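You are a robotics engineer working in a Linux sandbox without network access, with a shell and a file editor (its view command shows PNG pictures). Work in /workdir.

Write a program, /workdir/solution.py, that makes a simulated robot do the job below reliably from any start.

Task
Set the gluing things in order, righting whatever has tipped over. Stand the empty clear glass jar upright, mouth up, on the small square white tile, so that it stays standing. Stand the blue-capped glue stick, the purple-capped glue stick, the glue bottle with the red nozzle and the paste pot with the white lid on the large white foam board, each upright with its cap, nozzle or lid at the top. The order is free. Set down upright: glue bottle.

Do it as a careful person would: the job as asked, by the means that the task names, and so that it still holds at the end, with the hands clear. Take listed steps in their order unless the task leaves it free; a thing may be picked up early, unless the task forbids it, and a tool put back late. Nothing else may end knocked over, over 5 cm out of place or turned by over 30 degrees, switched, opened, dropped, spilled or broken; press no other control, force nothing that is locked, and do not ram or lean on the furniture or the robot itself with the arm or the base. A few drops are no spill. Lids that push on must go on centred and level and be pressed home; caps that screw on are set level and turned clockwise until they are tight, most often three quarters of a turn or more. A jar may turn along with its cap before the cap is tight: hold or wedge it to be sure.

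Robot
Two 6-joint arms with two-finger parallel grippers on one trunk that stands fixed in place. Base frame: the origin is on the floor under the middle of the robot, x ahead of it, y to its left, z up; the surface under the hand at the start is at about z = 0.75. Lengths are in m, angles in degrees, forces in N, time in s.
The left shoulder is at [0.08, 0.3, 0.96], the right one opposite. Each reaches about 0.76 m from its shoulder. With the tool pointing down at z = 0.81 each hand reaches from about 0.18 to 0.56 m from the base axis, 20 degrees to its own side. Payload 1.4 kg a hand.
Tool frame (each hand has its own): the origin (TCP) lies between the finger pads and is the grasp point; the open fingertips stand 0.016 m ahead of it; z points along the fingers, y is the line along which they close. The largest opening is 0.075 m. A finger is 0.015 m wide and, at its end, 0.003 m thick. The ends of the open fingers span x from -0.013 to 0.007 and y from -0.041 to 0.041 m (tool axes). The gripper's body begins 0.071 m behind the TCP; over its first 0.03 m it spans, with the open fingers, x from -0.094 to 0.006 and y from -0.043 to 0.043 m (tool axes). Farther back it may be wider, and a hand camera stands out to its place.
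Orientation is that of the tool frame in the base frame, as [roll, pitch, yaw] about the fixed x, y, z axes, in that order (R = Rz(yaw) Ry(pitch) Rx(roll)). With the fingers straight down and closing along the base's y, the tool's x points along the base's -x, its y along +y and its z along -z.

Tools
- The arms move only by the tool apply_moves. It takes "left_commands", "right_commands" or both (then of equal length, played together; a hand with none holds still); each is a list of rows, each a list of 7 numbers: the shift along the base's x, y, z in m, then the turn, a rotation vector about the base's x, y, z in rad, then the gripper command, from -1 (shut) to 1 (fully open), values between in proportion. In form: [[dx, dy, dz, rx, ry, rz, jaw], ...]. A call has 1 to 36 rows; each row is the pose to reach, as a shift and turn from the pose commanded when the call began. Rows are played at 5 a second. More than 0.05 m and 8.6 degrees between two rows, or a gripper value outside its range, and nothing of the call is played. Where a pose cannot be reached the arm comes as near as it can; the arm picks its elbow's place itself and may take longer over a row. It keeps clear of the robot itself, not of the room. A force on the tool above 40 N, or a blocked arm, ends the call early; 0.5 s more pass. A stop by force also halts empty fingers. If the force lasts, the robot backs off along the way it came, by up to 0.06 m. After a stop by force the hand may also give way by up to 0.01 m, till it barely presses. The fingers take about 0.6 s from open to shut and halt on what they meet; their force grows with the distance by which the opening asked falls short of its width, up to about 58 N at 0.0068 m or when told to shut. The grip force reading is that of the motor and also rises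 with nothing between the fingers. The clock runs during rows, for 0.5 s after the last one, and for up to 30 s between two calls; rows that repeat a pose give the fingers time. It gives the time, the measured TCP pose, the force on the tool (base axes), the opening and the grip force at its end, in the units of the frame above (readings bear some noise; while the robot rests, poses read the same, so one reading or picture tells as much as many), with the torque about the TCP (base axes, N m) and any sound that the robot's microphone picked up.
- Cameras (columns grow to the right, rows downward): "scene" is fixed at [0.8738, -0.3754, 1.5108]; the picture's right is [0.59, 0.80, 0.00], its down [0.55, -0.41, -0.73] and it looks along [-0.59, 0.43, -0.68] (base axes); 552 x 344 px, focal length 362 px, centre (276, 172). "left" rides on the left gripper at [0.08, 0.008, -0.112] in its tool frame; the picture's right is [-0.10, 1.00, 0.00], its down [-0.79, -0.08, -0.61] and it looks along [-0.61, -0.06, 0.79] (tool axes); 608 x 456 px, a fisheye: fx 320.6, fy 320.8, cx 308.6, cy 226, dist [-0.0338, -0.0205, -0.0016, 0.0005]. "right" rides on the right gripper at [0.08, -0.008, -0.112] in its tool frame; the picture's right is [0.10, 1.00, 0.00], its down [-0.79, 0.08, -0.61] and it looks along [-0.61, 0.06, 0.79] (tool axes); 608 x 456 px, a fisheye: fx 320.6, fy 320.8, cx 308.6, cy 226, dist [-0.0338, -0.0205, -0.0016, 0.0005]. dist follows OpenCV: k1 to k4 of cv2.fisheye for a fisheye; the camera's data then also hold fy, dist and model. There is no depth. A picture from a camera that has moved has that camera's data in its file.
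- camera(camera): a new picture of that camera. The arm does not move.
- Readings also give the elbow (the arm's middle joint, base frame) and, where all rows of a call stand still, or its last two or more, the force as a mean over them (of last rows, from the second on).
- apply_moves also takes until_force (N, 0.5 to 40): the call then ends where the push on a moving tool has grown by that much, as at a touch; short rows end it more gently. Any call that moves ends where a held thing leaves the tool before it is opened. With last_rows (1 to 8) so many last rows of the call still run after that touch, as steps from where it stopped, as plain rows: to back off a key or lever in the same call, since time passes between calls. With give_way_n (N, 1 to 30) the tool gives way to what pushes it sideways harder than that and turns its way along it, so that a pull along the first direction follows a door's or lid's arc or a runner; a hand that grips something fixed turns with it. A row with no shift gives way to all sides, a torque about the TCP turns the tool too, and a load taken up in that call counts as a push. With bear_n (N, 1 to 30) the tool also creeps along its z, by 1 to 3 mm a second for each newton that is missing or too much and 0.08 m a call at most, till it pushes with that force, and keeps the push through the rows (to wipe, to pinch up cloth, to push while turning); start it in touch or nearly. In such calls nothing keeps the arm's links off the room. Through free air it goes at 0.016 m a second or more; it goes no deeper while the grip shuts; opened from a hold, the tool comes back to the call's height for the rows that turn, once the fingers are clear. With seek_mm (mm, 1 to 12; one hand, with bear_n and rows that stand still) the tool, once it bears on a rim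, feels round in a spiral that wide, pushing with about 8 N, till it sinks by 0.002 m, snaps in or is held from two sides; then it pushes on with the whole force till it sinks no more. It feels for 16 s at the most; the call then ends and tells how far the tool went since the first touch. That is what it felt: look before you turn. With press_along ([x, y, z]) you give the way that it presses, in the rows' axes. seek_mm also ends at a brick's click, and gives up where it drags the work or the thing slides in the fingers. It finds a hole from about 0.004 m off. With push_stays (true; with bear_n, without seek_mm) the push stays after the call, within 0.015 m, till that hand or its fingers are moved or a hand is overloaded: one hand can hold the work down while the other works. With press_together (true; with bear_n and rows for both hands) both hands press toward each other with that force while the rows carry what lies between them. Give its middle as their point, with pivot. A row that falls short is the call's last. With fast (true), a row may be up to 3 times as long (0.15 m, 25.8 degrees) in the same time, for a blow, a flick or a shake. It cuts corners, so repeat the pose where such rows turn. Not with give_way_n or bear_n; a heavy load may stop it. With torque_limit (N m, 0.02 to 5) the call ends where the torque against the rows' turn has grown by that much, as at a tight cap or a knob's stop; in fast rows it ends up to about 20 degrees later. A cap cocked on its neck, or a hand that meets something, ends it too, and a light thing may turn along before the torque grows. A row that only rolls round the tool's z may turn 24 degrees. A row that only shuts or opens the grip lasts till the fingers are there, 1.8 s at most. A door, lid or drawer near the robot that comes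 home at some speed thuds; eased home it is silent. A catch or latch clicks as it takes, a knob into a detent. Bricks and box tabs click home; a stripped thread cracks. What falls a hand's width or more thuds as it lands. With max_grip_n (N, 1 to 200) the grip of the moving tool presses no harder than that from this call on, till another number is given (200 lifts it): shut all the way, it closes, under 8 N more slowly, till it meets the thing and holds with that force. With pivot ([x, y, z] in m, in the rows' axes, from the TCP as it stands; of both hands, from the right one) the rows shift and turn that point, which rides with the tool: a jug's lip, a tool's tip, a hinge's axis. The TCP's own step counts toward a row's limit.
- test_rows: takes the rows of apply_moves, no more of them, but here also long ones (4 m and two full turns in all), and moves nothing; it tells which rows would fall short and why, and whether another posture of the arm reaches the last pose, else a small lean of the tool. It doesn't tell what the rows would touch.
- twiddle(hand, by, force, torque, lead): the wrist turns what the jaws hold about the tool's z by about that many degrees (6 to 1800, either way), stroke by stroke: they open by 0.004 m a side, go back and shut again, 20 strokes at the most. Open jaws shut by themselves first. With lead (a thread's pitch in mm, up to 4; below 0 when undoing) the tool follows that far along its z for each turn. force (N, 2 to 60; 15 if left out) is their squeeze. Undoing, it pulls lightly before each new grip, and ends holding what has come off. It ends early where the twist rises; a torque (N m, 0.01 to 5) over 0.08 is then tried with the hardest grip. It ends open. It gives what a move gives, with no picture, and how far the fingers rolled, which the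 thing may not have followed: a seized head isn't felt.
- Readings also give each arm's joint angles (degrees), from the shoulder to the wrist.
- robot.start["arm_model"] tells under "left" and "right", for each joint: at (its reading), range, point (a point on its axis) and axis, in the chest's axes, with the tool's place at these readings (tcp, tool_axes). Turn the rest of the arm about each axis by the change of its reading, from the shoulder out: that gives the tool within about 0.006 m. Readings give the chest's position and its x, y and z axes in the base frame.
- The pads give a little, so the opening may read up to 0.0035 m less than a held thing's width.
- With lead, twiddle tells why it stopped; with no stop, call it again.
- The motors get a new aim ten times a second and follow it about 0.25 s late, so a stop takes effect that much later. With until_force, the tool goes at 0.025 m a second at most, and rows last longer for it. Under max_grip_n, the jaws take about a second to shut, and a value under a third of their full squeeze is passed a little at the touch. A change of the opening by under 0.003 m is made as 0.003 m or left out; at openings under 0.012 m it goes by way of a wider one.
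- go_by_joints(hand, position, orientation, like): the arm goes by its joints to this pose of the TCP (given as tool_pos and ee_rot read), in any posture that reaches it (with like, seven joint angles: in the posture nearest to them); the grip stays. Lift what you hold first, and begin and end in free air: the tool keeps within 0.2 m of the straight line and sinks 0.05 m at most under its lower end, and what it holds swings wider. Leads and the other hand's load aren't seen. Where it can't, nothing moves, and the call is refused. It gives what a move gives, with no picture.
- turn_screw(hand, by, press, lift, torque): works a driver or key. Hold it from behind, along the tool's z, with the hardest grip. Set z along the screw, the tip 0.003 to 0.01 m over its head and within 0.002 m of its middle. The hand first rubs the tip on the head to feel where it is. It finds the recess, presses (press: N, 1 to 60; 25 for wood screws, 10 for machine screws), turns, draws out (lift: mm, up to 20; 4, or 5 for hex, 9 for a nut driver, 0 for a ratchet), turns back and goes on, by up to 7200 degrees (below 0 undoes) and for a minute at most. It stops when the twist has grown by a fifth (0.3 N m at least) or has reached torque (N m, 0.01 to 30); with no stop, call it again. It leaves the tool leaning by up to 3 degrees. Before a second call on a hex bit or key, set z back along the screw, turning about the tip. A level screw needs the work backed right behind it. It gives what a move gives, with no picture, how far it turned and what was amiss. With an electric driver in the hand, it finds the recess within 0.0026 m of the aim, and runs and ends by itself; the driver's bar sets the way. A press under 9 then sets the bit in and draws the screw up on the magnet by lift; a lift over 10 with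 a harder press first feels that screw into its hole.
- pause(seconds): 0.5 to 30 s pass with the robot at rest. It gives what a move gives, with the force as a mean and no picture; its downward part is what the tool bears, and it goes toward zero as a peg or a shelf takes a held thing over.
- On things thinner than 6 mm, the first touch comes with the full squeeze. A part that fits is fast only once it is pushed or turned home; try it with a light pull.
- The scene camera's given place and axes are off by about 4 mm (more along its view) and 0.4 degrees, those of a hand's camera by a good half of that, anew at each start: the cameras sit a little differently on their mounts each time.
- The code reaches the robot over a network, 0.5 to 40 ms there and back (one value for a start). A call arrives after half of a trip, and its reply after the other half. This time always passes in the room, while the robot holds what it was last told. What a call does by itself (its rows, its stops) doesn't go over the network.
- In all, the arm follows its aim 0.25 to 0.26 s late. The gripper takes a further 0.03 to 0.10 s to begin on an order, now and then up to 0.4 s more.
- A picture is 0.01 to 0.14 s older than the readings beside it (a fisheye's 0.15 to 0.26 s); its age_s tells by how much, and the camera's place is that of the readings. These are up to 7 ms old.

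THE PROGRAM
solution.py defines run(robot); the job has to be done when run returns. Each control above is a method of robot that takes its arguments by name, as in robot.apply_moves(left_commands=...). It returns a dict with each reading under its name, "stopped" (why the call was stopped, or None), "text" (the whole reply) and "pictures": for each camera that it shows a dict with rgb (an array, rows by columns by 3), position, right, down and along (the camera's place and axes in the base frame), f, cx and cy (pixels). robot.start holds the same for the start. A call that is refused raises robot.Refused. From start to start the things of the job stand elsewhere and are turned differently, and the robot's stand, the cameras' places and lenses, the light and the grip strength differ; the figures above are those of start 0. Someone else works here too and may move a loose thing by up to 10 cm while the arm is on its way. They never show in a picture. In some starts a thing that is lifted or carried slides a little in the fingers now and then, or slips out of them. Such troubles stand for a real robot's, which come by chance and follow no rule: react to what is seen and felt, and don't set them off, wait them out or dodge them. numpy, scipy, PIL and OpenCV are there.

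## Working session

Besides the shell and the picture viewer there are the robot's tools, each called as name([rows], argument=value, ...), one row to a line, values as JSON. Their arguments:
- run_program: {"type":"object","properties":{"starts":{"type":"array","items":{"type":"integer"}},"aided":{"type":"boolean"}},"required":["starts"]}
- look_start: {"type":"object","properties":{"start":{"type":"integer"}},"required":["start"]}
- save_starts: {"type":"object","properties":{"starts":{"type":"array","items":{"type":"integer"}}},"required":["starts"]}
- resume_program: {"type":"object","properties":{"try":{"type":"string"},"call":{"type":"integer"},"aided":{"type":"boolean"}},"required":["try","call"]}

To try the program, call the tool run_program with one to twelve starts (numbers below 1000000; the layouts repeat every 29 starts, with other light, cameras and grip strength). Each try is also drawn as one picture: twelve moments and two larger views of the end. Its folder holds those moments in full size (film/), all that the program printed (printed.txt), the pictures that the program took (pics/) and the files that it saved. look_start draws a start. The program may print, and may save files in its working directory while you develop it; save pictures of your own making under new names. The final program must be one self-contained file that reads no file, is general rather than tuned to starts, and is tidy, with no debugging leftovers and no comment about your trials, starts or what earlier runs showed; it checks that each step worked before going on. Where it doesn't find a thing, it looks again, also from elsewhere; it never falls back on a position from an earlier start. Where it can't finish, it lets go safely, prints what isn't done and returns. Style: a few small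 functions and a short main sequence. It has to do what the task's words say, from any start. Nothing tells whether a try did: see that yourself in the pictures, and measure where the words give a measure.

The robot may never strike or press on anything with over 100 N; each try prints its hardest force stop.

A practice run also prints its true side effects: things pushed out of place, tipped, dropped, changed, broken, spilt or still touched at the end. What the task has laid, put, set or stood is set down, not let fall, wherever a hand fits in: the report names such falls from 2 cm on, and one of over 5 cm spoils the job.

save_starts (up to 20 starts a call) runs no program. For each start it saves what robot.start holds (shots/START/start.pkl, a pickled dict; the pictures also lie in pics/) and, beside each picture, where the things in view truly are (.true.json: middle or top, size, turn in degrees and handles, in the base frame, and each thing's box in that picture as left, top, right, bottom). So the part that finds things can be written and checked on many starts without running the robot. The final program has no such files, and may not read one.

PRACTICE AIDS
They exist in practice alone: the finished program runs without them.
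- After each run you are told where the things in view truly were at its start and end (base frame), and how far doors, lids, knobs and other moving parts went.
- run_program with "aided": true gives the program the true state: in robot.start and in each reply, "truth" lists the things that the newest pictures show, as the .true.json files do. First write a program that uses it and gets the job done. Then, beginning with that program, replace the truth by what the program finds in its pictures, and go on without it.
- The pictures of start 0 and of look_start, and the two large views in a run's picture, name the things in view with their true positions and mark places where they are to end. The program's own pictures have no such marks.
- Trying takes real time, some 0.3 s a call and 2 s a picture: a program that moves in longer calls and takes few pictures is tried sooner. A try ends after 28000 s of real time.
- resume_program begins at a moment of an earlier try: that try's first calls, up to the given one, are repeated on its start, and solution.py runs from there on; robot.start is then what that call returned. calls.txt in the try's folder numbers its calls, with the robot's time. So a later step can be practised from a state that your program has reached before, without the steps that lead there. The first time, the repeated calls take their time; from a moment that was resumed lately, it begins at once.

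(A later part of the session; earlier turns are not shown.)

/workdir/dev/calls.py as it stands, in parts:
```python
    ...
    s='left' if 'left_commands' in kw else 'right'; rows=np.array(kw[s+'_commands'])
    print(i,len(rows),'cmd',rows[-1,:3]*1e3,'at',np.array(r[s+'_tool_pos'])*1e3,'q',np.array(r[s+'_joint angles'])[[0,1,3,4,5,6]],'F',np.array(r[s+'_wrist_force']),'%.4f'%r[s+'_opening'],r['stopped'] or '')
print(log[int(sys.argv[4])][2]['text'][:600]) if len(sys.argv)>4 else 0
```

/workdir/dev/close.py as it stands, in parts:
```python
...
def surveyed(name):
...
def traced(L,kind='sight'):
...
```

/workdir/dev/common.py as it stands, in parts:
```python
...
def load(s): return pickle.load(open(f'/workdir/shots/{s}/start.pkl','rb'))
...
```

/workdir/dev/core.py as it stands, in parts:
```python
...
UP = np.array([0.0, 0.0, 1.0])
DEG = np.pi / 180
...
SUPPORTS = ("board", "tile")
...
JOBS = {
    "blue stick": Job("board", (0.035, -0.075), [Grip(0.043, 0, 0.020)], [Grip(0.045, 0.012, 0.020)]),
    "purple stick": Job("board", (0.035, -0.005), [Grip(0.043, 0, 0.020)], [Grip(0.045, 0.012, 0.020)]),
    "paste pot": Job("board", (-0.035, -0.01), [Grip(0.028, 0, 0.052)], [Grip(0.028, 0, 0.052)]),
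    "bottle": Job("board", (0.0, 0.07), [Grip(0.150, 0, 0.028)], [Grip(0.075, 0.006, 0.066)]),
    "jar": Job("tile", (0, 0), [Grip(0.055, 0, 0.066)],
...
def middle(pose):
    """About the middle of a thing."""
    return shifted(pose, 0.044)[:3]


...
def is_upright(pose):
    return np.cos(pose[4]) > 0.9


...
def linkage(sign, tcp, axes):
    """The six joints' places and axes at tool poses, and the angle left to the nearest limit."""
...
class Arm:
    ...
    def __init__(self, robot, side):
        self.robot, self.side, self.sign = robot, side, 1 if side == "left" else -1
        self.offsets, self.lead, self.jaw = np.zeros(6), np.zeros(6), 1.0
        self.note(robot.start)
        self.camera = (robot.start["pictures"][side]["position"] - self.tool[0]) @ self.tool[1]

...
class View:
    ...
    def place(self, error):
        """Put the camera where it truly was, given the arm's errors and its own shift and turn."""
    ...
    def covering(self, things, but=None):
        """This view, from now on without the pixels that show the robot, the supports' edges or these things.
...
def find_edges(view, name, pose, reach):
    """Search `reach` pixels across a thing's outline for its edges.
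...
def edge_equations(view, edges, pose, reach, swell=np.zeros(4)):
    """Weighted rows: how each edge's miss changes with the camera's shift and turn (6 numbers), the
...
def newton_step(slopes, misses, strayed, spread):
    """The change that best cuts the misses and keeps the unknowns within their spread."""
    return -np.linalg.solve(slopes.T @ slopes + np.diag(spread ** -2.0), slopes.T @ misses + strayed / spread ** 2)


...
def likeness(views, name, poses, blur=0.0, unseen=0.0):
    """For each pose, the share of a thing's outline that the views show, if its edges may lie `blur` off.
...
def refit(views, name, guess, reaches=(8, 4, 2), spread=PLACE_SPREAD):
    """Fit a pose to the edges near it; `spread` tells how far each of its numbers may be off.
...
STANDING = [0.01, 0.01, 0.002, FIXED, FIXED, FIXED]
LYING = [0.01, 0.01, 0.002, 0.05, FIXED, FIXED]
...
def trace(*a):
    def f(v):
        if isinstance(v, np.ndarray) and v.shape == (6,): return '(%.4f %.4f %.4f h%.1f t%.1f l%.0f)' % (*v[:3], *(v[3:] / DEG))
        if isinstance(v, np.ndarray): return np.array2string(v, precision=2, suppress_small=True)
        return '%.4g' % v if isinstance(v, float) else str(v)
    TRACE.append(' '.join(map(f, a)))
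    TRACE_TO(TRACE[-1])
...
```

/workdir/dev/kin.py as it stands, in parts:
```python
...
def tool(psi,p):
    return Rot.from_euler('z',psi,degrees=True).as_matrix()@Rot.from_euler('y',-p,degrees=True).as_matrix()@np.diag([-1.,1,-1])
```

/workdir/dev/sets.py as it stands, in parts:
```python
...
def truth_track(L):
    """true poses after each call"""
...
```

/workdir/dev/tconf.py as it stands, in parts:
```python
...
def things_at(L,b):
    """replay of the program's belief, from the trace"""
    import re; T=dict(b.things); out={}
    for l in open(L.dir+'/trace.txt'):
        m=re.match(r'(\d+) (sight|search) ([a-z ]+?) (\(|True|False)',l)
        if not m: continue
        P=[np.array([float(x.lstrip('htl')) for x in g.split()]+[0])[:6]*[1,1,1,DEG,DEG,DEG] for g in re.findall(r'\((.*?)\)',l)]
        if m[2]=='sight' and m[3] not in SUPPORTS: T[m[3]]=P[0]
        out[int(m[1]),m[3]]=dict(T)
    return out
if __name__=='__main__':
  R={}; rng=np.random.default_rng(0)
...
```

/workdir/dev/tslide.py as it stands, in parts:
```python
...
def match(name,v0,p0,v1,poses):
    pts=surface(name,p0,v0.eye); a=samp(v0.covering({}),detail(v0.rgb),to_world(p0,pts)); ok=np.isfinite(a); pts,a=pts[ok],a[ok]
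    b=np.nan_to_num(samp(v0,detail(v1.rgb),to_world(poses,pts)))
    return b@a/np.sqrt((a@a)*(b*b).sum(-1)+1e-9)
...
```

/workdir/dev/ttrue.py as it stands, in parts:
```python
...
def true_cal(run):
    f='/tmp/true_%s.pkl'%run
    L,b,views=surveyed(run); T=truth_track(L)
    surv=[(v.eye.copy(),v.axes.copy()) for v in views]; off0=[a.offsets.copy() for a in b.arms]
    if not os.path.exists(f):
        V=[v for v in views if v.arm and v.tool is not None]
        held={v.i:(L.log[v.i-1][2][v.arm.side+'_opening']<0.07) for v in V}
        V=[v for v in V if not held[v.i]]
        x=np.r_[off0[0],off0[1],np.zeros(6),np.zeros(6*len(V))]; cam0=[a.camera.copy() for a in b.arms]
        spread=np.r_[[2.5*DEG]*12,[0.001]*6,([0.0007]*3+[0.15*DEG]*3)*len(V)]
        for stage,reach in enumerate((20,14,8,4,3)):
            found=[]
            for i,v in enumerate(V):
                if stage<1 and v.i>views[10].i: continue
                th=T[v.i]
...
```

View /workdir/view/c.png

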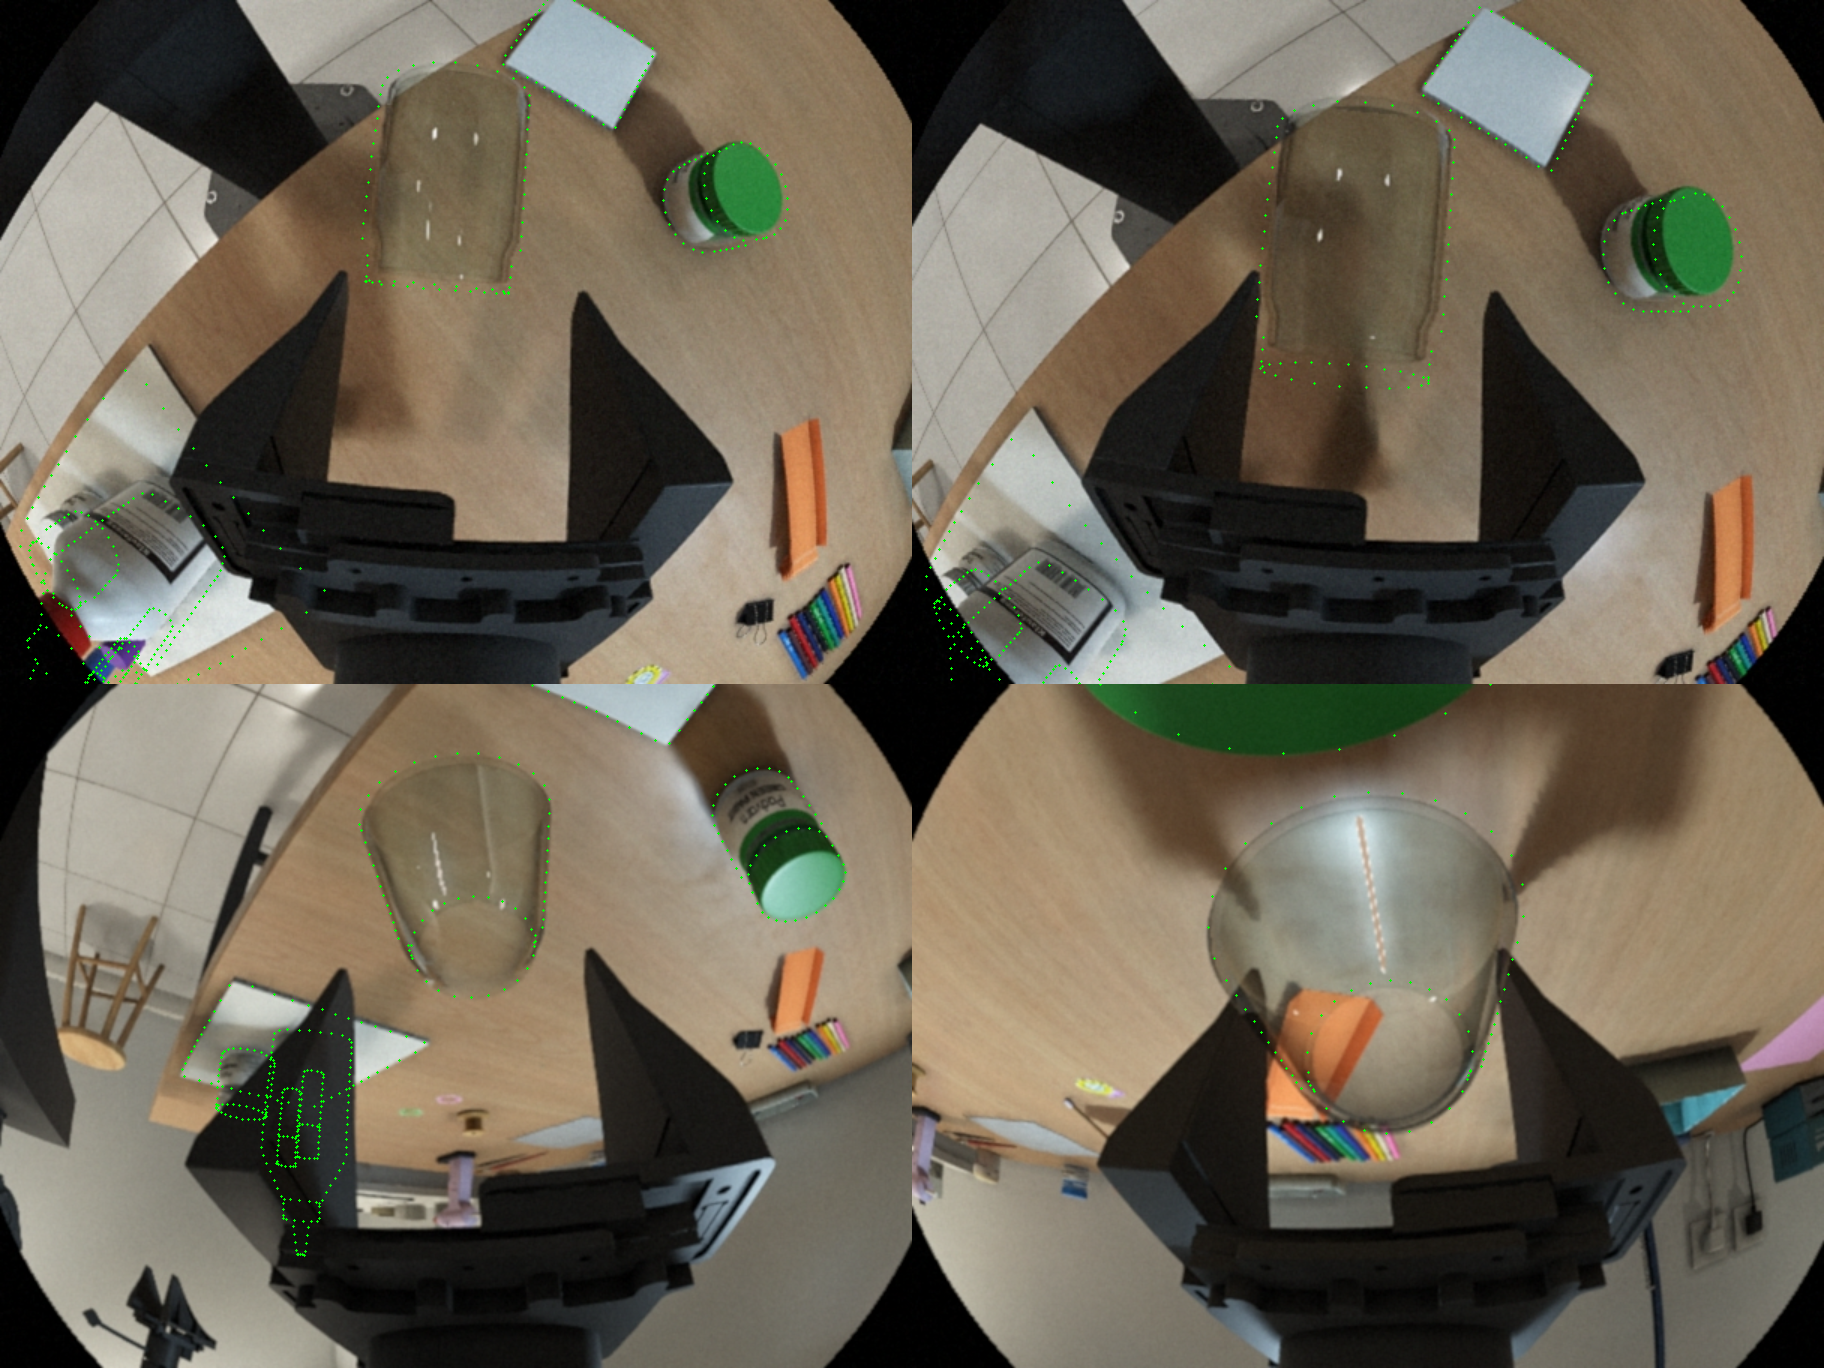

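```bash
cd /workdir/dev; cat > tfree.py <<'EOF'
from ttrue import *
for arg in sys.argv[1:]:
  run,ids=arg.split(':'); L,b,views,T,C,x=true_cal(run)
  for i in map(int,ids.split(',')):
    v=[v for v in views if v.i<=i and v.arm][-1]; e0=v.eye.copy(); th=T[v.i]; err=np.zeros(6)
    for reach in (20,14,8,4,3):
        found=[(th[n],find_edges(v.covering(th,but=n),n,th[n],reach)) for n in th]
        for _ in range(4):
            r=np.vstack([edge_equations(v,e,p,reach) for p,e in found]); err=err+newton_step(r[:,:6],r[:,-1],err,np.array([.02]*3+[.05]*3)); v.place(err)
    print(i,v.arm.side,'free',err[:3]*1e3,err[3:]/DEG,'model',(C[v.i][0]-e0)*1e3,'rms %.2f n %d'%(np.sqrt((r[:,-1]**2).mean()),len(r)),np.array(L.log[v.i-1][2][v.arm.side+'_joint angles']), v.focal, L.log[v.i][2]['pictures'][v.arm.side].get('age_s'))
EOF
python tfree.py 013_start11:271,276,278,312,315,318,352,355,358,384,395,62,101,136
```

```text
271 left free [-1.27  5.31  0.44] [-0.13 -0.31  1.22] model [-0.37  4.84  1.98] rms 0.42 n 154 [ 35.    8.6   0.  127.9  19.5  86.9  -9.5] [320.6 320.8] 0.189
276 right free [10.04  1.44  8.89] [-0.09  0.27  1.99] model [ 2.15  0.41 -2.02] rms 0.42 n 185 [33.6 60.1  0.  55.3 66.3 57.1 71.7] [320.6 320.8] 0.212
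278 right free [10.39  1.82  8.54] [-0.11  0.38  2.  ] model [ 2.2   0.44 -1.98] rms 0.42 n 182 [33.6 60.1  0.  55.3 66.3 57.1 71.7] [320.6 320.8] 0.188
312 right free [13.07  0.47  8.63] [-0.25  0.56  1.75] model [ 2.14 -0.05 -2.42] rms 0.40 n 181 [34.7 60.2  0.  55.2 66.1 55.9 73.2] [320.6 320.8] 0.195
315 right free [13.07  0.51  8.64] [-0.26  0.56  1.76] model [-10.92  -0.52 -11.05] rms 0.40 n 181 [34.7 60.2  0.  55.2 66.1 55.9 73.2] [320.6 320.8] 0.195
318 right free [10.79  0.51  8.77] [-0.21  0.18  1.82] model [ 2.35  0.77 -2.48] rms 0.43 n 180 [37.  60.9  0.  61.3 58.2 55.6 75.3] [320.6 320.8] 0.186
352 right free [11.76  0.02  8.79] [-0.24  0.39  1.74] model [ 2.27  0.16 -2.54] rms 0.38 n 181 [34.9 60.8  0.  54.2 66.7 55.6 73.6] [320.6 320.8] 0.187
355 right free [11.54 -0.23 10.06] [-0.3   0.19  1.56] model [ 2.57  0.7  -2.55] rms 0.42 n 174 [37.5 62.6  0.  58.6 60.4 55.6 74.5] [320.6 320.8] 0.185
358 right free [11.15 -0.53 10.61] [-0.4   0.07  1.36] model [ 2.18  0.71 -2.52] rms 0.40 n 137 [40.3 64.1  0.  63.5 52.3 55.5 77.6] [320.6 320.8] 0.186Traceback (most recent call last):
  File "/workdir/dev/tfree.py", line 10, in <module>
    print(i,v.arm.side,'free',err[:3]*1e3,err[3:]/DEG,'model',(C[v.i][0]-e0)*1e3,'rms %.2f n %d'%(np.sqrt((r[:,-1]**2).mean()),len(r)),np.array(L.log[v.i-1][2][v.arm.side+'_joint angles']), v.focal, L.log[v.i][2]['pictures'][v.arm.side].get('age_s'))
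                                                               ~^^^^^
KeyError: 380
```

```bash
cd /workdir/dev; cat > tz.py <<'EOF'
from tconf import *
import re
def free(v,th):
    err=np.zeros(6)
    for reach in (20,14,8,4,3):
        found=[(th[n],find_edges(v.covering(th,but=n),n,th[n],reach)) for n in th]
        for _ in range(4):
            r=np.vstack([edge_equations(v,e,p,reach) for p,e in found]); err=err+newton_step(r[:,:6],r[:,-1],err,np.array([.01]*3+[.02]*3)); v.place(err)
    out=v.eye,v.axes; v.place(np.zeros(6)); return out,np.sqrt(np.diag(np.linalg.inv(r[:,:6].T@r[:,:6]+1e-9*np.eye(6))))[2]
if __name__=='__main__':
 for run in sys.argv[1:]:
    L,b,views=surveyed(run); T=truth_track(L); TT=things_at(L,b); S=traced(L)
    grips=[(int(l.split()[0]),re.match(r'\d+ grip ([a-z ]+) (\S+)',l)) for l in open(L.dir+'/trace.txt') if ' grip ' in l]
    for i,m in grips:
        n=m[1]; ss=[s for s in S if s[0]<i and s[1]==n][-3:]; V=[[v for v in views if v.i<=s[0] and v.arm][-1] for s in ss]
        p=T[V[0].i][n]; mid=middle(p); E=[]
        for v in V[:2]:
            (e,a),sd=free(v,T[v.i]); E.append(v.eye+v.axes@(a.T@(mid-e))-mid)
        g=ss[0][2][0]; out=[]
        for v in V: v.covering(TT[ss[0][0],n],but=n)
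        for sz in (0.002,0.005,0.01):
            sp=list(STANDING if is_upright(g) else LYING); sp[2]=sz; q=g
            for k in (1,2,3): q=refit(V[:k],n,np.r_[q[:2],g[2],q[3:]],(14,7,3),sp)
            out.append((q[2]-g[2])*1e3)
        print(run[4:],i,n[:6],V[0].arm.side[0],'%.1f'%(float(m[2])*1e3),'free',E[0]*1e3,E[1]*1e3,'fit z',np.array(out))
EOF
(python tz.py 013_start11 013_start15 013_start1 012_start0 012_start5 > /tmp/a.txt 2>&1 &  python tz.py 013_start10 013_start13 013_start14 012_start6 012_start7 > /tmp/b.txt 2>&1; wait); sleep 5; cat /tmp/a.txt /tmp/b.txt
```

```text
Still running in the background as job /tmp/bash_jobs.1000/d6408de359cd (pid 5792).
```

```bash
cat /tmp/a.txt /tmp/b.txt; nproc; env | grep -i thread
```

```text
start10 63 blue s r 19.6 free [-3.02 -4.75 -3.47] [-3.14 -4.   -3.59] fit z [-1.36 -2.21 -2.45]
start10 97 purple r 19.4 free [-2.17 -3.52 -2.93] [-2.63 -2.9  -3.14] fit z [-2.49 -3.51 -3.67]
start10 135 paste  r 51.3 free [-2.5   1.34  0.41] [-1.22 -0.29  0.52] fit z [1.06 1.07 1.07]
start10 177 bottle r 28.8 free [-1.26 -6.47  3.11] [-1.16 -6.3   2.71] fit z [-1.11 -1.18 -1.18]
start10 220 jar l 65.8 free [10.44 -4.73 -7.16] [ 16.39  -5.5  -10.43] fit z [-2.87 -3.98 -3.71]
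start10 257 jar l 65.8 free [ 6.42 -6.87 -2.37] [ 15.58  -7.51 -11.  ] fit z [-3.26 -3.81 -4.  ]
start10 301 jar l 64.9 free [ 5.54 -3.21 -9.36] [ 4.11 -3.41 -6.38] fit z [-4.23 -4.87 -5.05]
start13 63 blue s r 19.4 free [-0.59  5.51 -0.19] [-0.57  5.02 -0.38] fit z [-0.75 -0.79 -0.79]
start13 108 purple r 19.4 free [-1.44  3.1  -0.34] [-2.11  3.6   0.69] fit z [1.08 1.15 1.16]
start13 148 paste  r 49.6 free [-5.85  4.25 -0.08] [-4.89  2.69  0.98] fit z [1.59 1.83 1.86]
start13 186 bottle r 29.0 free [-4.28  8.3   2.34] [-4.38  7.04  2.44] fit z [0.43 0.44 0.44]
start13 228 jar l 65.8 free [-4.71  3.78 -0.53] [-2.7   5.22 -3.24] fit z [-3.57 -4.96 -5.51]
start13 318 jar l 64.1 free [-3.83  1.99 -3.97] [ -4.36  -1.11 -10.94] fit z [-4.95 -8.76 -7.08]
start14 60 blue s r 19.3 free [-10.94   0.73  -2.31] [-10.97   1.02  -2.84] fit z [-2.03 -3.11 -3.28]
start14 96 purple r 19.3 free [-9.53  1.07 -1.65] [-9.18  0.21 -1.09] fit z [-0.52 -0.91 -1.01]
start14 142 paste  r 49.7 free [-9.27  3.59  2.73] [-7.44  2.76  3.31] fit z [2.79 2.85 2.86]
start14 180 bottle l 28.8 free [-10.54  -0.09   0.41] [-9.14  1.99  0.96] fit z [-1.15 -1.26 -1.28]
start14 214 jar l 65.8 free [-9.52  2.55 -1.48] [-9.67  2.44 -0.86] fit z [-2.38 -2.37 -2.39]
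start14 254 jar l 64.9 free [-11.21   2.    -8.91] [-10.35   1.53  -8.19] fit z [-3.98 -4.78 -4.9 ]
start6 64 blue s r 19.2 free [-1.63  5.78 -1.81] [-1.49  5.09 -1.44] fit z [-0.8  -1.38 -1.54]
start6 100 purple r 19.2 free [-2.2   6.95 -0.79] [-2.66  6.56 -0.74] fit z [-0.39 -0.76 -0.84]
start6 143 paste  l 49.5 free [-1.84  0.17 -0.11] [-1.3   0.88 -0.28] fit z [-1.66 -1.71 -1.72]
start6 183 bottle r 28.5 free [-5.17  4.47  3.83] [-6.57  2.96  4.36] fit z [0.07 0.07 0.07]
start6 227 jar l 65.7 free [-3.59  5.71 -1.51] [-2.26  6.9  -2.46] fit z [-2.65 -4.76 -4.91]
start6 267 jar l 65.4 free [-9.3   6.88  2.14] [-7.44  5.28 -2.41] fit z [ 0.09 -1.12 -1.25]
start6 315 bottle r 28.8 free [-5.34  4.59  3.75] [-6.76  1.63  4.31] fit z [0.02 0.03 0.04]
start7 59 blue s r 19.4 free [15.75 11.39  3.7 ] [16.69  9.27  3.15] fit z [1.74 2.29 2.39]
start7 97 purple r 19.2 free [13.52 12.45  5.58] [14.23 11.61  5.16] fit z [2.87 4.01 4.24]
start7 172 bottle l 29.0 free [7.4  9.69 4.07] [7.99 9.54 3.22] fit z [1.26 1.38 1.39]
start7 207 jar l 65.6 free [14.26 14.15 -4.95] [16.78 13.62 -7.91] fit z [-0.2  -0.28 -0.46]
start7 255 jar r 64.8 free [15.53 14.28  8.85] [15.73 13.56  1.9 ] fit z [2.16 2.01 2.1 ]
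start7 305 paste  l 49.6 free [9.98 3.22 0.71] [11.82  4.05 -0.57] fit z [-1.38 -1.42 -1.43]
2
```

```bash
cd /workdir/dev; ls -la /tmp/a.txt; export OMP_NUM_THREADS=1 OPENBLAS_NUM_THREADS=1; sed -i '1i import os; os.environ["OMP_NUM_THREADS"]=os.environ["OPENBLAS_NUM_THREADS"]="1"' replay.py; head -3 replay.py
cat > tconf2.py <<'EOF'
from tconf import *
R={}; rng=np.random.default_rng(0)
def scores(V,n,g):
    sp=list(STANDING if is_upright(g) and n in JOBS else LYING); sp[2]=0.005
    p=refit(V,n,g,(14,7,3),sp); q=refit(V[-1:],n,p,(5,3),sp)
    return p,[likeness(V[-1:],n,p[None],bl,0.35)[0] for bl in (0,0.001,0.002,0.003)]+[likeness(V[-1:],n,q[None],0,0.35)[0]]
for run in sys.argv[2:]:
    L,b,views=surveyed(run); V=lambda i:[v for v in views if v.i<=i and v.arm][-1]; TT=things_at(L,b); T=truth_track(L); prev=None
    for i,n,P in traced(L):
        if prev and prev[1]==n and i-prev[0]<9 and len(vs)<3 and np.linalg.norm(P[0][:2]-prev[2][:2])<0.001: vs=vs+[V(i)]
        else: vs=[V(i)]
        prev=i,n,P[1]
        if n not in SUPPORTS and np.linalg.norm(middle(P[1])-middle(T[i][n]))>0.035: continue
        th=TT[i,n]; p,s=scores([v.covering(th,but=n) for v in vs],n,P[0])
        a=rng.random()*7; g=P[1]+np.r_[0.07*np.cos(a),0.07*np.sin(a),0,0,0,0]
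        _,f=scores([vs[-1].covering({**th,n:g},but=n)],n,g)
        R.setdefault((n,len(vs)),[]).append((s,f,run[4:]+':%d'%i))
pickle.dump(R,open(sys.argv[1],'wb'))
EOF
cat > tconf3.py <<'EOF'
import pickle,sys,numpy as np
np.set_printoptions(precision=2,suppress=True,linewidth=220)
R={}
for f in sys.argv[1:]:
    for k,v in pickle.load(open(f,'rb')).items(): R.setdefault((k[0].replace('blue ','').replace('purple ',''),k[1]),[]).extend(v)
for k,r in sorted(R.items()):
    s=np.array([x[0] for x in r]); f=np.array([x[1] for x in r]); print(k,len(r),'min',s.min(0),'p15',np.percentile(s,15,axis=0),'| false med',np.median(f,0),'p90',np.percentile(f,90,axis=0),r[s[:,2].argmin()][2])
EOF
python tconf2.py /tmp/c1.pkl 013_start11 013_start15 013_start1 012_start0 012_start5 > /tmp/o1.txt 2>&1 &
python tconf2.py /tmp/c2.pkl 013_start10 013_start13 013_start14 012_start6 012_start7 > /tmp/o2.txt 2>&1; wait; cat /tmp/o1.txt /tmp/o2.txt; python tconf3.py /tmp/c1.pkl /tmp/c2.pkl
```

```text
-rw-r--r-- 1 agent agent 0 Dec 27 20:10 /tmp/a.txt
import os; os.environ["OMP_NUM_THREADS"]=os.environ["OPENBLAS_NUM_THREADS"]="1"
import sys,time
from lay import *Traceback (most recent call last):
  File "/workdir/dev/tconf3.py", line 5, in <module>
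    for k,v in pickle.load(open(f,'rb')).items(): R.setdefault((k[0].replace('blue ','').replace('purple ',''),k[1]),[]).extend(v)
                           ~~~~^^^^^^^^
FileNotFoundError: [Errno 2] No such file or directory: '/tmp/c1.pkl'
```

```bash
cd /workdir/dev; free -m; cat /sys/fs/cgroup/memory.max 2>/dev/null; for r in 013_start11 013_start15 013_start1 012_start0 012_start5; do python tconf2.py /tmp/c_$r.pkl $r; done; python tconf3.py /tmp/c_*.pkl /tmp/c2.pkl
```

```text
               total        used        free      shared  buff/cache   available
Mem:            3984         474        3433          13         297        3510
Swap:              0           0           0
('board', 1) 39 min [0.34 0.31 0.34 0.33 0.34] p15 [0.48 0.46 0.46 0.46 0.48] | false med [0.23 0.22 0.24 0.24 0.23] p90 [0.32 0.35 0.36 0.35 0.32] start1:192
('bottle', 1) 21 min [0.48 0.47 0.5  0.55 0.46] p15 [0.58 0.58 0.62 0.6  0.57] | false med [0.08 0.07 0.08 0.09 0.09] p90 [0.18 0.23 0.24 0.23 0.18] start15:229
('bottle', 2) 11 min [0.3  0.35 0.46 0.51 0.4 ] p15 [0.47 0.58 0.64 0.63 0.55] | false med [0.14 0.15 0.12 0.11 0.15] p90 [0.22 0.21 0.23 0.27 0.23] start15:233
('bottle', 3) 11 min [0.33 0.41 0.56 0.59 0.43] p15 [0.39 0.59 0.64 0.63 0.47] | false med [0.19 0.17 0.16 0.15 0.2 ] p90 [0.21 0.27 0.28 0.31 0.29] start15:236
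('jar', 1) 46 min [0.21 0.22 0.14 0.17 0.18] p15 [0.46 0.44 0.46 0.46 0.46] | false med [0.18 0.15 0.14 0.15 0.2 ] p90 [0.3  0.31 0.32 0.3  0.3 ] start11:352
('jar', 2) 28 min [0.07 0.08 0.21 0.29 0.23] p15 [0.29 0.34 0.36 0.43 0.4 ] | false med [0.23 0.19 0.17 0.19 0.22] p90 [0.28 0.29 0.32 0.3  0.32] start11:318
('jar', 3) 24 min [0.26 0.31 0.36 0.35 0.36] p15 [0.36 0.45 0.47 0.48 0.41] | false med [0.23 0.22 0.19 0.19 0.25] p90 [0.33 0.31 0.32 0.34 0.31] start5:667
('paste pot', 1) 24 min [0.45 0.41 0.37 0.35 0.45] p15 [0.52 0.49 0.45 0.41 0.53] | false med [0.14 0.12 0.12 0.13 0.13] p90 [0.21 0.28 0.27 0.26 0.21] start15:440
('paste pot', 2) 14 min [0.46 0.5  0.46 0.44 0.49] p15 [0.5  0.55 0.55 0.53 0.57] | false med [0.12 0.13 0.16 0.17 0.12] p90 [0.29 0.31 0.38 0.41 0.29] start15:415
('paste pot', 3) 13 min [0.17 0.18 0.16 0.08 0.2 ] p15 [0.29 0.36 0.23 0.18 0.42] | false med [0.26 0.23 0.22 0.2  0.26] p90 [0.66 0.62 0.44 0.33 0.64] start15:160
('stick', 1) 43 min [0.45 0.47 0.49 0.48 0.46] p15 [0.56 0.57 0.6  0.58 0.56] | false med [0.07 0.08 0.08 0.08 0.07] p90 [0.2  0.22 0.22 0.21 0.2 ] start15:110
('stick', 2) 23 min [0.42 0.5  0.58 0.59 0.47] p15 [0.58 0.68 0.7  0.68 0.62] | false med [0.13 0.12 0.11 0.12 0.13] p90 [0.22 0.24 0.24 0.24 0.22] start1:55
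('stick', 3) 23 min [0.19 0.3  0.37 0.43 0.3 ] p15 [0.29 0.5  0.54 0.5  0.44] | false med [0.17 0.19 0.16 0.16 0.17] p90 [0.31 0.32 0.32 0.32 0.31] start1:58
('tile', 1) 10 min [0.4  0.43 0.43 0.45 0.41] p15 [0.54 0.51 0.51 0.51 0.54] | false med [0.2  0.27 0.26 0.26 0.2 ] p90 [0.34 0.34 0.34 0.34 0.34] start7:279
```

```bash
cd /workdir/dev
cat > tfree2.py <<'EOF'
"""free camera fits against the true things -> /tmp/free_RUN.pkl"""
from tconf import *
run=sys.argv[1]; L,b,views=surveyed(run); T=truth_track(L); out=[]; last={}
for v in views:
    if not v.arm: continue
    r0=L.log[v.i-1][2]; s=v.arm.side
    if r0[s+'_opening']<0.07: continue
    if s in last and np.linalg.norm(last[s]-v.tool[0])<0.005: continue
    last[s]=v.tool[0]; th=T[v.i]; th={n:p for n,p in th.items()}; err=np.zeros(6); v.place(err)
    for reach in (28,20,14,8,4,3):
        found=[(th[n],find_edges(v.covering(th,but=n),n,th[n],reach)) for n in th if n!='jar' or reach>10]
        for _ in range(4):
            r=np.vstack([edge_equations(v,e,p,reach) for p,e in found]); err=err+newton_step(r[:,:6],r[:,-1],err,np.array([.015]*3+[.03]*3)); v.place(err)
    w=np.concatenate([e[:,6] for p,e in found]); good=(w**2).sum(); v.place(np.zeros(6))
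    out.append(dict(i=v.i,side=s,err=err,H=r[:,:6].T@r[:,:6],good=good,rms=np.sqrt((r[:,-1]**2).sum()/good),tool=v.tool,eye=v.eye,slopes=v.slopes,off=v.arm.offsets.copy(),q=r0[s+'_joint angles']))
pickle.dump(out,open('/tmp/free_%s.pkl'%run,'wb')); print(run,len(out))
EOF
ls ../runs | grep -E '^01[123]' | xargs -P2 -n1 python tfree2.py
```

```text
011_start3 41
011_start1 54
011_start4 40
011_start6 47
012_start0 47
012_start1 80
012_start5 139/workdir/dev/tfree2.py:15: RuntimeWarning: invalid value encountered in scalar divide
  out.append(dict(i=v.i,side=s,err=err,H=r[:,:6].T@r[:,:6],good=good,rms=np.sqrt((r[:,-1]**2).sum()/good),tool=v.tool,eye=v.eye,slopes=v.slopes,off=v.arm.offsets.copy(),q=r0[s+'_joint angles']))
/workdir/dev/tfree2.py:15: RuntimeWarning: invalid value encountered in scalar divide
  out.append(dict(i=v.i,side=s,err=err,H=r[:,:6].T@r[:,:6],good=good,rms=np.sqrt((r[:,-1]**2).sum()/good),tool=v.tool,eye=v.eye,slopes=v.slopes,off=v.arm.offsets.copy(),q=r0[s+'_joint angles']))
/workdir/dev/tfree2.py:15: RuntimeWarning: invalid value encountered in scalar divide
  out.append(dict(i=v.i,side=s,err=err,H=r[:,:6].T@r[:,:6],good=good,rms=np.sqrt((r[:,-1]**2).sum()/good),tool=v.tool,eye=v.eye,slopes=v.slopes,off=v.arm.offsets.copy(),q=r0[s+'_joint angles']))
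xargs: python: terminated by signal 9
/workdir/dev/tfree2.py:15: RuntimeWarning: invalid value encountered in scalar divide
  out.append(dict(i=v.i,side=s,err=err,H=r[:,:6].T@r[:,:6],good=good,rms=np.sqrt((r[:,-1]**2).sum()/good),tool=v.tool,eye=v.eye,slopes=v.slopes,off=v.arm.offsets.copy(),q=r0[s+'_joint angles']))
```

```bash
cd /workdir/dev; for r in $(ls ../runs | grep -E '^01[123]'); do [ -f /tmp/free_$r.pkl ] || echo $r; done | grep -v 012_start10 | xargs -P2 -n1 python tfree2.py 2>/dev/null
cat > tflex.py <<'EOF'
from core import *
import pickle,glob,sys
np.set_printoptions(precision=2,suppress=True,linewidth=220)
D=[]
for f in sorted(glob.glob('/tmp/free_*.pkl')):
    for s in('left','right'):
        d=[e for e in pickle.load(open(f,'rb')) if e['side']==s and e['good']>40 and e['rms']<0.62]
        if len(d)>8: D.append((f[10:-4],s,d))
def torques(sign,tool):
    P,A,_=linkage(sign,*tool); com=tool[0]-0.12*tool[1][:,2]-0.03*tool[1][:,0]
    ms=[(0.6,(P[1]+P[2])/2,1),(0.9,P[2]*0.4+P[3]*0.6,2),(0.4,P[4],3),(0.9,com,5)]
    return np.array([sum(m*9.81*A[j]@np.cross(p-P[j],-UP) for m,p,k in ms if k>=j) for j in range(6)])
def build(feat):
    rows=[]
    for r,(run,s,d) in enumerate(D):
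        sign=1 if s=='left' else -1
        for e in d:
            C=np.linalg.inv(e['H']+1e-3*np.eye(6))*0.5+np.diag([0.0007]*3+[0.1*DEG]*3)**2
            W=np.linalg.cholesky(np.linalg.inv(C)).T; R=e['tool'][1]
            loc=np.c_[e['slopes'],np.block([[R,0*R],[0*R,R]])]
            rows.append((r,W,loc,feat(sign,e),e['err']+e['slopes']@e['off'],e))
    return rows
def solve(feat,name):
    rows=build(feat); n=12*len(D); k=rows[0][3].shape[1]; w=np.ones(len(rows))
    sp=np.r_[np.tile([2.5*DEG]*6+[0.002]*3+[0.25*DEG]*3,len(D)),[1.0]*k]
    for it in range(6):
        H=np.diag(sp**-2.); g=np.zeros(n+k); J=[]
        for (r,W,loc,G,y,e),ww in zip(rows,w):
            j=np.zeros((6,n+k)); j[:,12*r:12*r+12]=loc; j[:,n:]=G; J.append(j); a=W@j; H+=ww*a.T@a; g+=ww*a.T@W@y
        x=np.linalg.solve(H,g); res=np.array([y-j@x for j,(r,W,loc,G,y,e) in zip(J,rows)]); chi=np.array([np.linalg.norm(q[1]@r_) for q,r_ in zip(rows,res)]); w=1/(1+(chi/4)**2)
    print(name,'n',len(rows),'chi med %.2f p90 %.2f cost %.0f'%(np.median(chi),np.percentile(chi,90),np.log1p((chi/4)**2).sum()),'k deg',x[n:]/DEG,'+-',np.sqrt(np.diag(np.linalg.inv(H)))[n:]/DEG,'|z| p90 %.1f'%(np.percentile(abs(res[:,2]),90)*1e3))
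    return x,rows,res,chi
if __name__=='__main__':
  print([(r,s,len(d)) for r,s,d in D])
  solve(lambda s,e:np.zeros((6,0)),'none')
  x,rows,res,chi=solve(lambda s,e:(e['slopes']*torques(s,e['tool']))[:,1:],'gravity')
  print(x[:12*len(D)].reshape(-1,12)[:,:6].mean(0)/DEG,x[:12*len(D)].reshape(-1,12)[:,:6].std(0)/DEG)
  q=lambda e:np.array(e['q'])[[0,1,3,4,5,6]]*DEG-np.array([0,.6,1.6,.7,1.5,0])
  solve(lambda s,e:e['slopes']*q(e),'scale')
  solve(lambda s,e:np.c_[e['slopes']*q(e),(e['slopes']*torques(s,e['tool']))[:,1:]],'both')
EOF
python tflex.py
```

```text
012_start6 48
012_start7 49
013_start1 42
013_start10 48
013_start13 50
013_start11 59
013_start14 56
013_start15 70
[('011_start1', 'left', 20), ('011_start1', 'right', 27), ('011_start3', 'left', 13), ('011_start3', 'right', 25), ('011_start4', 'left', 17), ('011_start4', 'right', 16), ('011_start6', 'left', 18), ('011_start6', 'right', 24), ('012_start0', 'left', 15), ('012_start0', 'right', 22), ('012_start1', 'left', 32), ('012_start1', 'right', 40), ('012_start5', 'left', 43), ('012_start5', 'right', 51), ('012_start6', 'left', 18), ('012_start6', 'right', 24), ('012_start7', 'left', 24), ('012_start7', 'right', 19), ('013_start1', 'left', 11), ('013_start1', 'right', 23), ('013_start10', 'left', 14), ('013_start10', 'right', 23), ('013_start11', 'left', 23), ('013_start11', 'right', 30), ('013_start13', 'left', 15), ('013_start13', 'right', 25), ('013_start14', 'left', 25), ('013_start14', 'right', 23), ('013_start15', 'left', 14), ('013_start15', 'right', 48)]
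none n 722 chi med 5.42 p90 11.93 cost 873 k deg [] +- [] |z| p90 5.8
gravity n 722 chi med 5.21 p90 11.58 cost 850 k deg [ 0.01  0.07  0.58 -0.68  8.91] +- [0.   0.02 0.04 0.07 1.54] |z| p90 6.0
[-0.21  0.97 -1.51  1.86  0.49 -0.11] [0.9  1.47 2.11 3.   1.27 2.48]
scale n 722 chi med 5.26 p90 11.58 cost 845 k deg [ 0.06 -0.39 -0.4  -0.61  0.01 -0.03] +- [0.02 0.03 0.03 0.03 0.03 0.01] |z| p90 5.4
both n 722 chi med 5.25 p90 11.24 cost 839 k deg [ 0.04 -1.11 -0.25 -0.47  0.06 -0.03  0.15  0.    0.13 -0.51  7.34] +- [0.02 0.15 0.04 0.05 0.03 0.01 0.03 0.04 0.08 0.07 1.53] |z| p90 5.5
```

```bash
cd /workdir/dev; cat > tflex2.py <<'EOF'
from tflex import *
# last direction of each joint
for run,s,d in D:
    log=pickle.load(open('/workdir/runs/%s/log.pkl'%run,'rb')); Q=[np.array(r[s+'_joint angles'])[[0,1,3,4,5,6]] if s+'_joint angles' in r else None for m,k,r in log]
    for e in d:
        play=np.zeros((3,6)); prev=None
        for qq in Q[:e['i']]:
            if qq is None: continue
            if prev is not None: play=(play+(qq-prev)/np.array([[.3],[1],[3]])).clip(-1,1)
            prev=qq
        e['play']=play
for k in range(3): solve(lambda s,e:e['slopes']*e['play'][k],'backlash%d'%k)
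sg=lambda s,e:np.tanh(torques(s,e['tool'])/0.1)
solve(lambda s,e:(e['slopes']*sg(s,e))[:,3:],'gravity sign')
x,rows,res,chi=solve(lambda s,e:np.zeros((6,0)),'none')
for q_,r,c in zip(rows,res,chi):
    if D[q_[0]][:2]==('013_start11','right'): e=q_[5]; print(e['i'],np.array(e['q'])[[0,1,3,4,5,6]].round(),(r[:3]*1e3).round(1),r[3:]/DEG,'%.1f good %.0f rms %.2f'%(c,e['good'],e['rms']))
EOF
python tflex2.py
```

```text
backlash0 n 722 chi med 5.44 p90 12.08 cost 869 k deg [-0.01 -0.07 -0.03 -0.03 -0.   -0.  ] +- [0.01 0.01 0.01 0.01 0.01 0.01] |z| p90 5.7
backlash1 n 722 chi med 5.38 p90 12.03 cost 867 k deg [-0.01 -0.09 -0.05 -0.05  0.01 -0.01] +- [0.01 0.01 0.01 0.01 0.01 0.01] |z| p90 5.6
backlash2 n 722 chi med 5.42 p90 11.93 cost 867 k deg [-0.01 -0.1  -0.06 -0.06  0.02 -0.01] +- [0.01 0.01 0.01 0.01 0.01 0.01] |z| p90 5.6
gravity sign n 722 chi med 5.29 p90 11.94 cost 863 k deg [ 0.22 -0.14  1.2 ] +- [0.03 0.01 0.15] |z| p90 5.9
none n 722 chi med 5.42 p90 11.93 cost 873 k deg [] +- [] |z| p90 5.8
28 [ 15. -32. 121.  72.  90.   0.] [ 10.6   0.7 -17.1] [ 0.17  0.01 -0.01] 21.4 good 121 rms 0.39
32 [ 3. 11. 95. 74. 80. 93.] [14.5  8.2 -5.7] [-0.78 -0.01  0.5 ] 19.3 good 89 rms 0.34
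36 [ 27.  10.  96.  73. 100. -93.] [ 3.8 -8.6 -3. ] [ 0.39 -1.26  0.42] 15.6 good 110 rms 0.45
39 [  8. -11. 108.  64.  88.  -6.] [  5.4   4.4 -14.1] [ 0.11 -0.18  0.43] 19.7 good 151 rms 0.39
43 [-8. 26. 79. 73. 70. 98.] [20.1 13.3 -2.9] [-0.5   0.98  0.86] 24.0 good 79 rms 0.30
48 [  6.  42.  68.  59.  81. -73.] [5.5 3.7 1.8] [0.01 0.03 0.22] 8.6 good 85 rms 0.38
58 [  7.  44.  74.  52.  81. -72.] [4.5 4.4 0.4] [0.12 0.28 0.32] 7.6 good 54 rms 0.46
90 [  2.  16. 111.  38.  91.  -2.] [ 1.6 10.3 -4.6] [-0.08  0.03  0.42] 16.3 good 86 rms 0.46
93 [ 10.  42.  70.  50.  67. -68.] [3.2 1.4 0.6] [-0.16  0.56  0.06] 4.4 good 74 rms 0.43
98 [ 11.  45.  75.  43.  67. -66.] [1.9 2.3 2.7] [-0.43  0.6   0.08] 4.6 good 52 rms 0.43
109 [16. 12. 87. 54. 90. -3.] [ 5.1  4.7 -5.5] [0.1  0.58 0.08] 11.6 good 144 rms 0.49
112 [ 56. -35. 124.  59. 122.  45.] [ 10.6  -6.8 -21.2] [ 1.22 -0.15  0.53] 26.8 good 151 rms 0.45
115 [-24.  14.  91.  64.  51. -86.] [  9.1   9.9 -10.4] [0.26 0.97 0.68] 17.9 good 129 rms 0.36
120 [ 10.  43.  70.  49.  68. -66.] [3.1 1.4 0.5] [-0.11  0.6   0.07] 4.4 good 73 rms 0.43
125 [ 12.  45.  75.  42.  69. -64.] [2.4 1.9 3.3] [-0.51  0.65  0.22] 5.0 good 54 rms 0.44
160 [  5.  13. 117.  35.  67. -72.] [-0.6 -0.1 -6.5] [-0.09  0.56  0.3 ] 10.0 good 83 rms 0.44
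276 [34. 60. 55. 66. 57. 72.] [11.1  6.4  8. ] [-1.35  0.6   1.15] 21.0 good 89 rms 0.33
301 [ 48. -19. 117.  47.  84. -14.] [  5.1 -16.3 -13.5] [ 0.43  0.94 -0.2 ] 26.7 good 101 rms 0.45
304 [ 68.  19.  80.  60. 106.  47.] [  2.9 -12.4  -3.1] [ 0.16 -0.27  0.19] 13.6 good 140 rms 0.44
310 [35. 60. 55. 66. 56. 73.] [13.6  4.2  8.1] [-1.4   0.74  0.9 ] 20.9 good 89 rms 0.34
318 [37. 61. 61. 58. 56. 75.] [12.3  4.2  8.4] [-1.49  0.8   1.05] 16.0 good 83 rms 0.38
341 [ 50. -19. 117.  46.  84. -13.] [  6.6 -17.  -13.8] [ 0.5   0.99 -0.09] 26.7 good 91 rms 0.46
344 [ 69.  20.  79.  61. 105.  47.] [  4.  -12.2  -2.2] [ 0.04 -0.07  0.13] 13.8 good 144 rms 0.44
350 [35. 61. 54. 67. 56. 74.] [13.3  4.   8.1] [-1.42  0.71  0.93] 20.5 good 88 rms 0.34
355 [38. 63. 59. 60. 56. 74.] [13.4  3.2 10. ] [-1.54  0.68  0.96] 18.6 good 82 rms 0.35
358 [40. 64. 64. 52. 56. 78.] [12.7  1.1 11.4] [-1.48  0.64  0.94] 24.0 good 82 rms 0.38
395 [ 54.  32. 108. -17.  59. -26.] [ -9.9 -18.2   0.3] [-1.76 -0.38 -0.4 ] 26.0 good 45 rms 0.38
416 [ 17. -27. 123.  57.  90.  -2.] [  5.1  -0.1 -17.4] [ 0.4   0.05 -0.13] 21.6 good 145 rms 0.44
420 [ 42.  -2. 102.  72. 110. -97.] [  9.  -13.1  -6.7] [ 0.62 -0.37  0.45] 19.8 good 114 rms 0.39
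425 [ -8.  -1. 102.  71.  70.  94.] [18.9  8.6 -8.1] [-0.51  1.19  0.31] 21.9 good 97 rms 0.38
```

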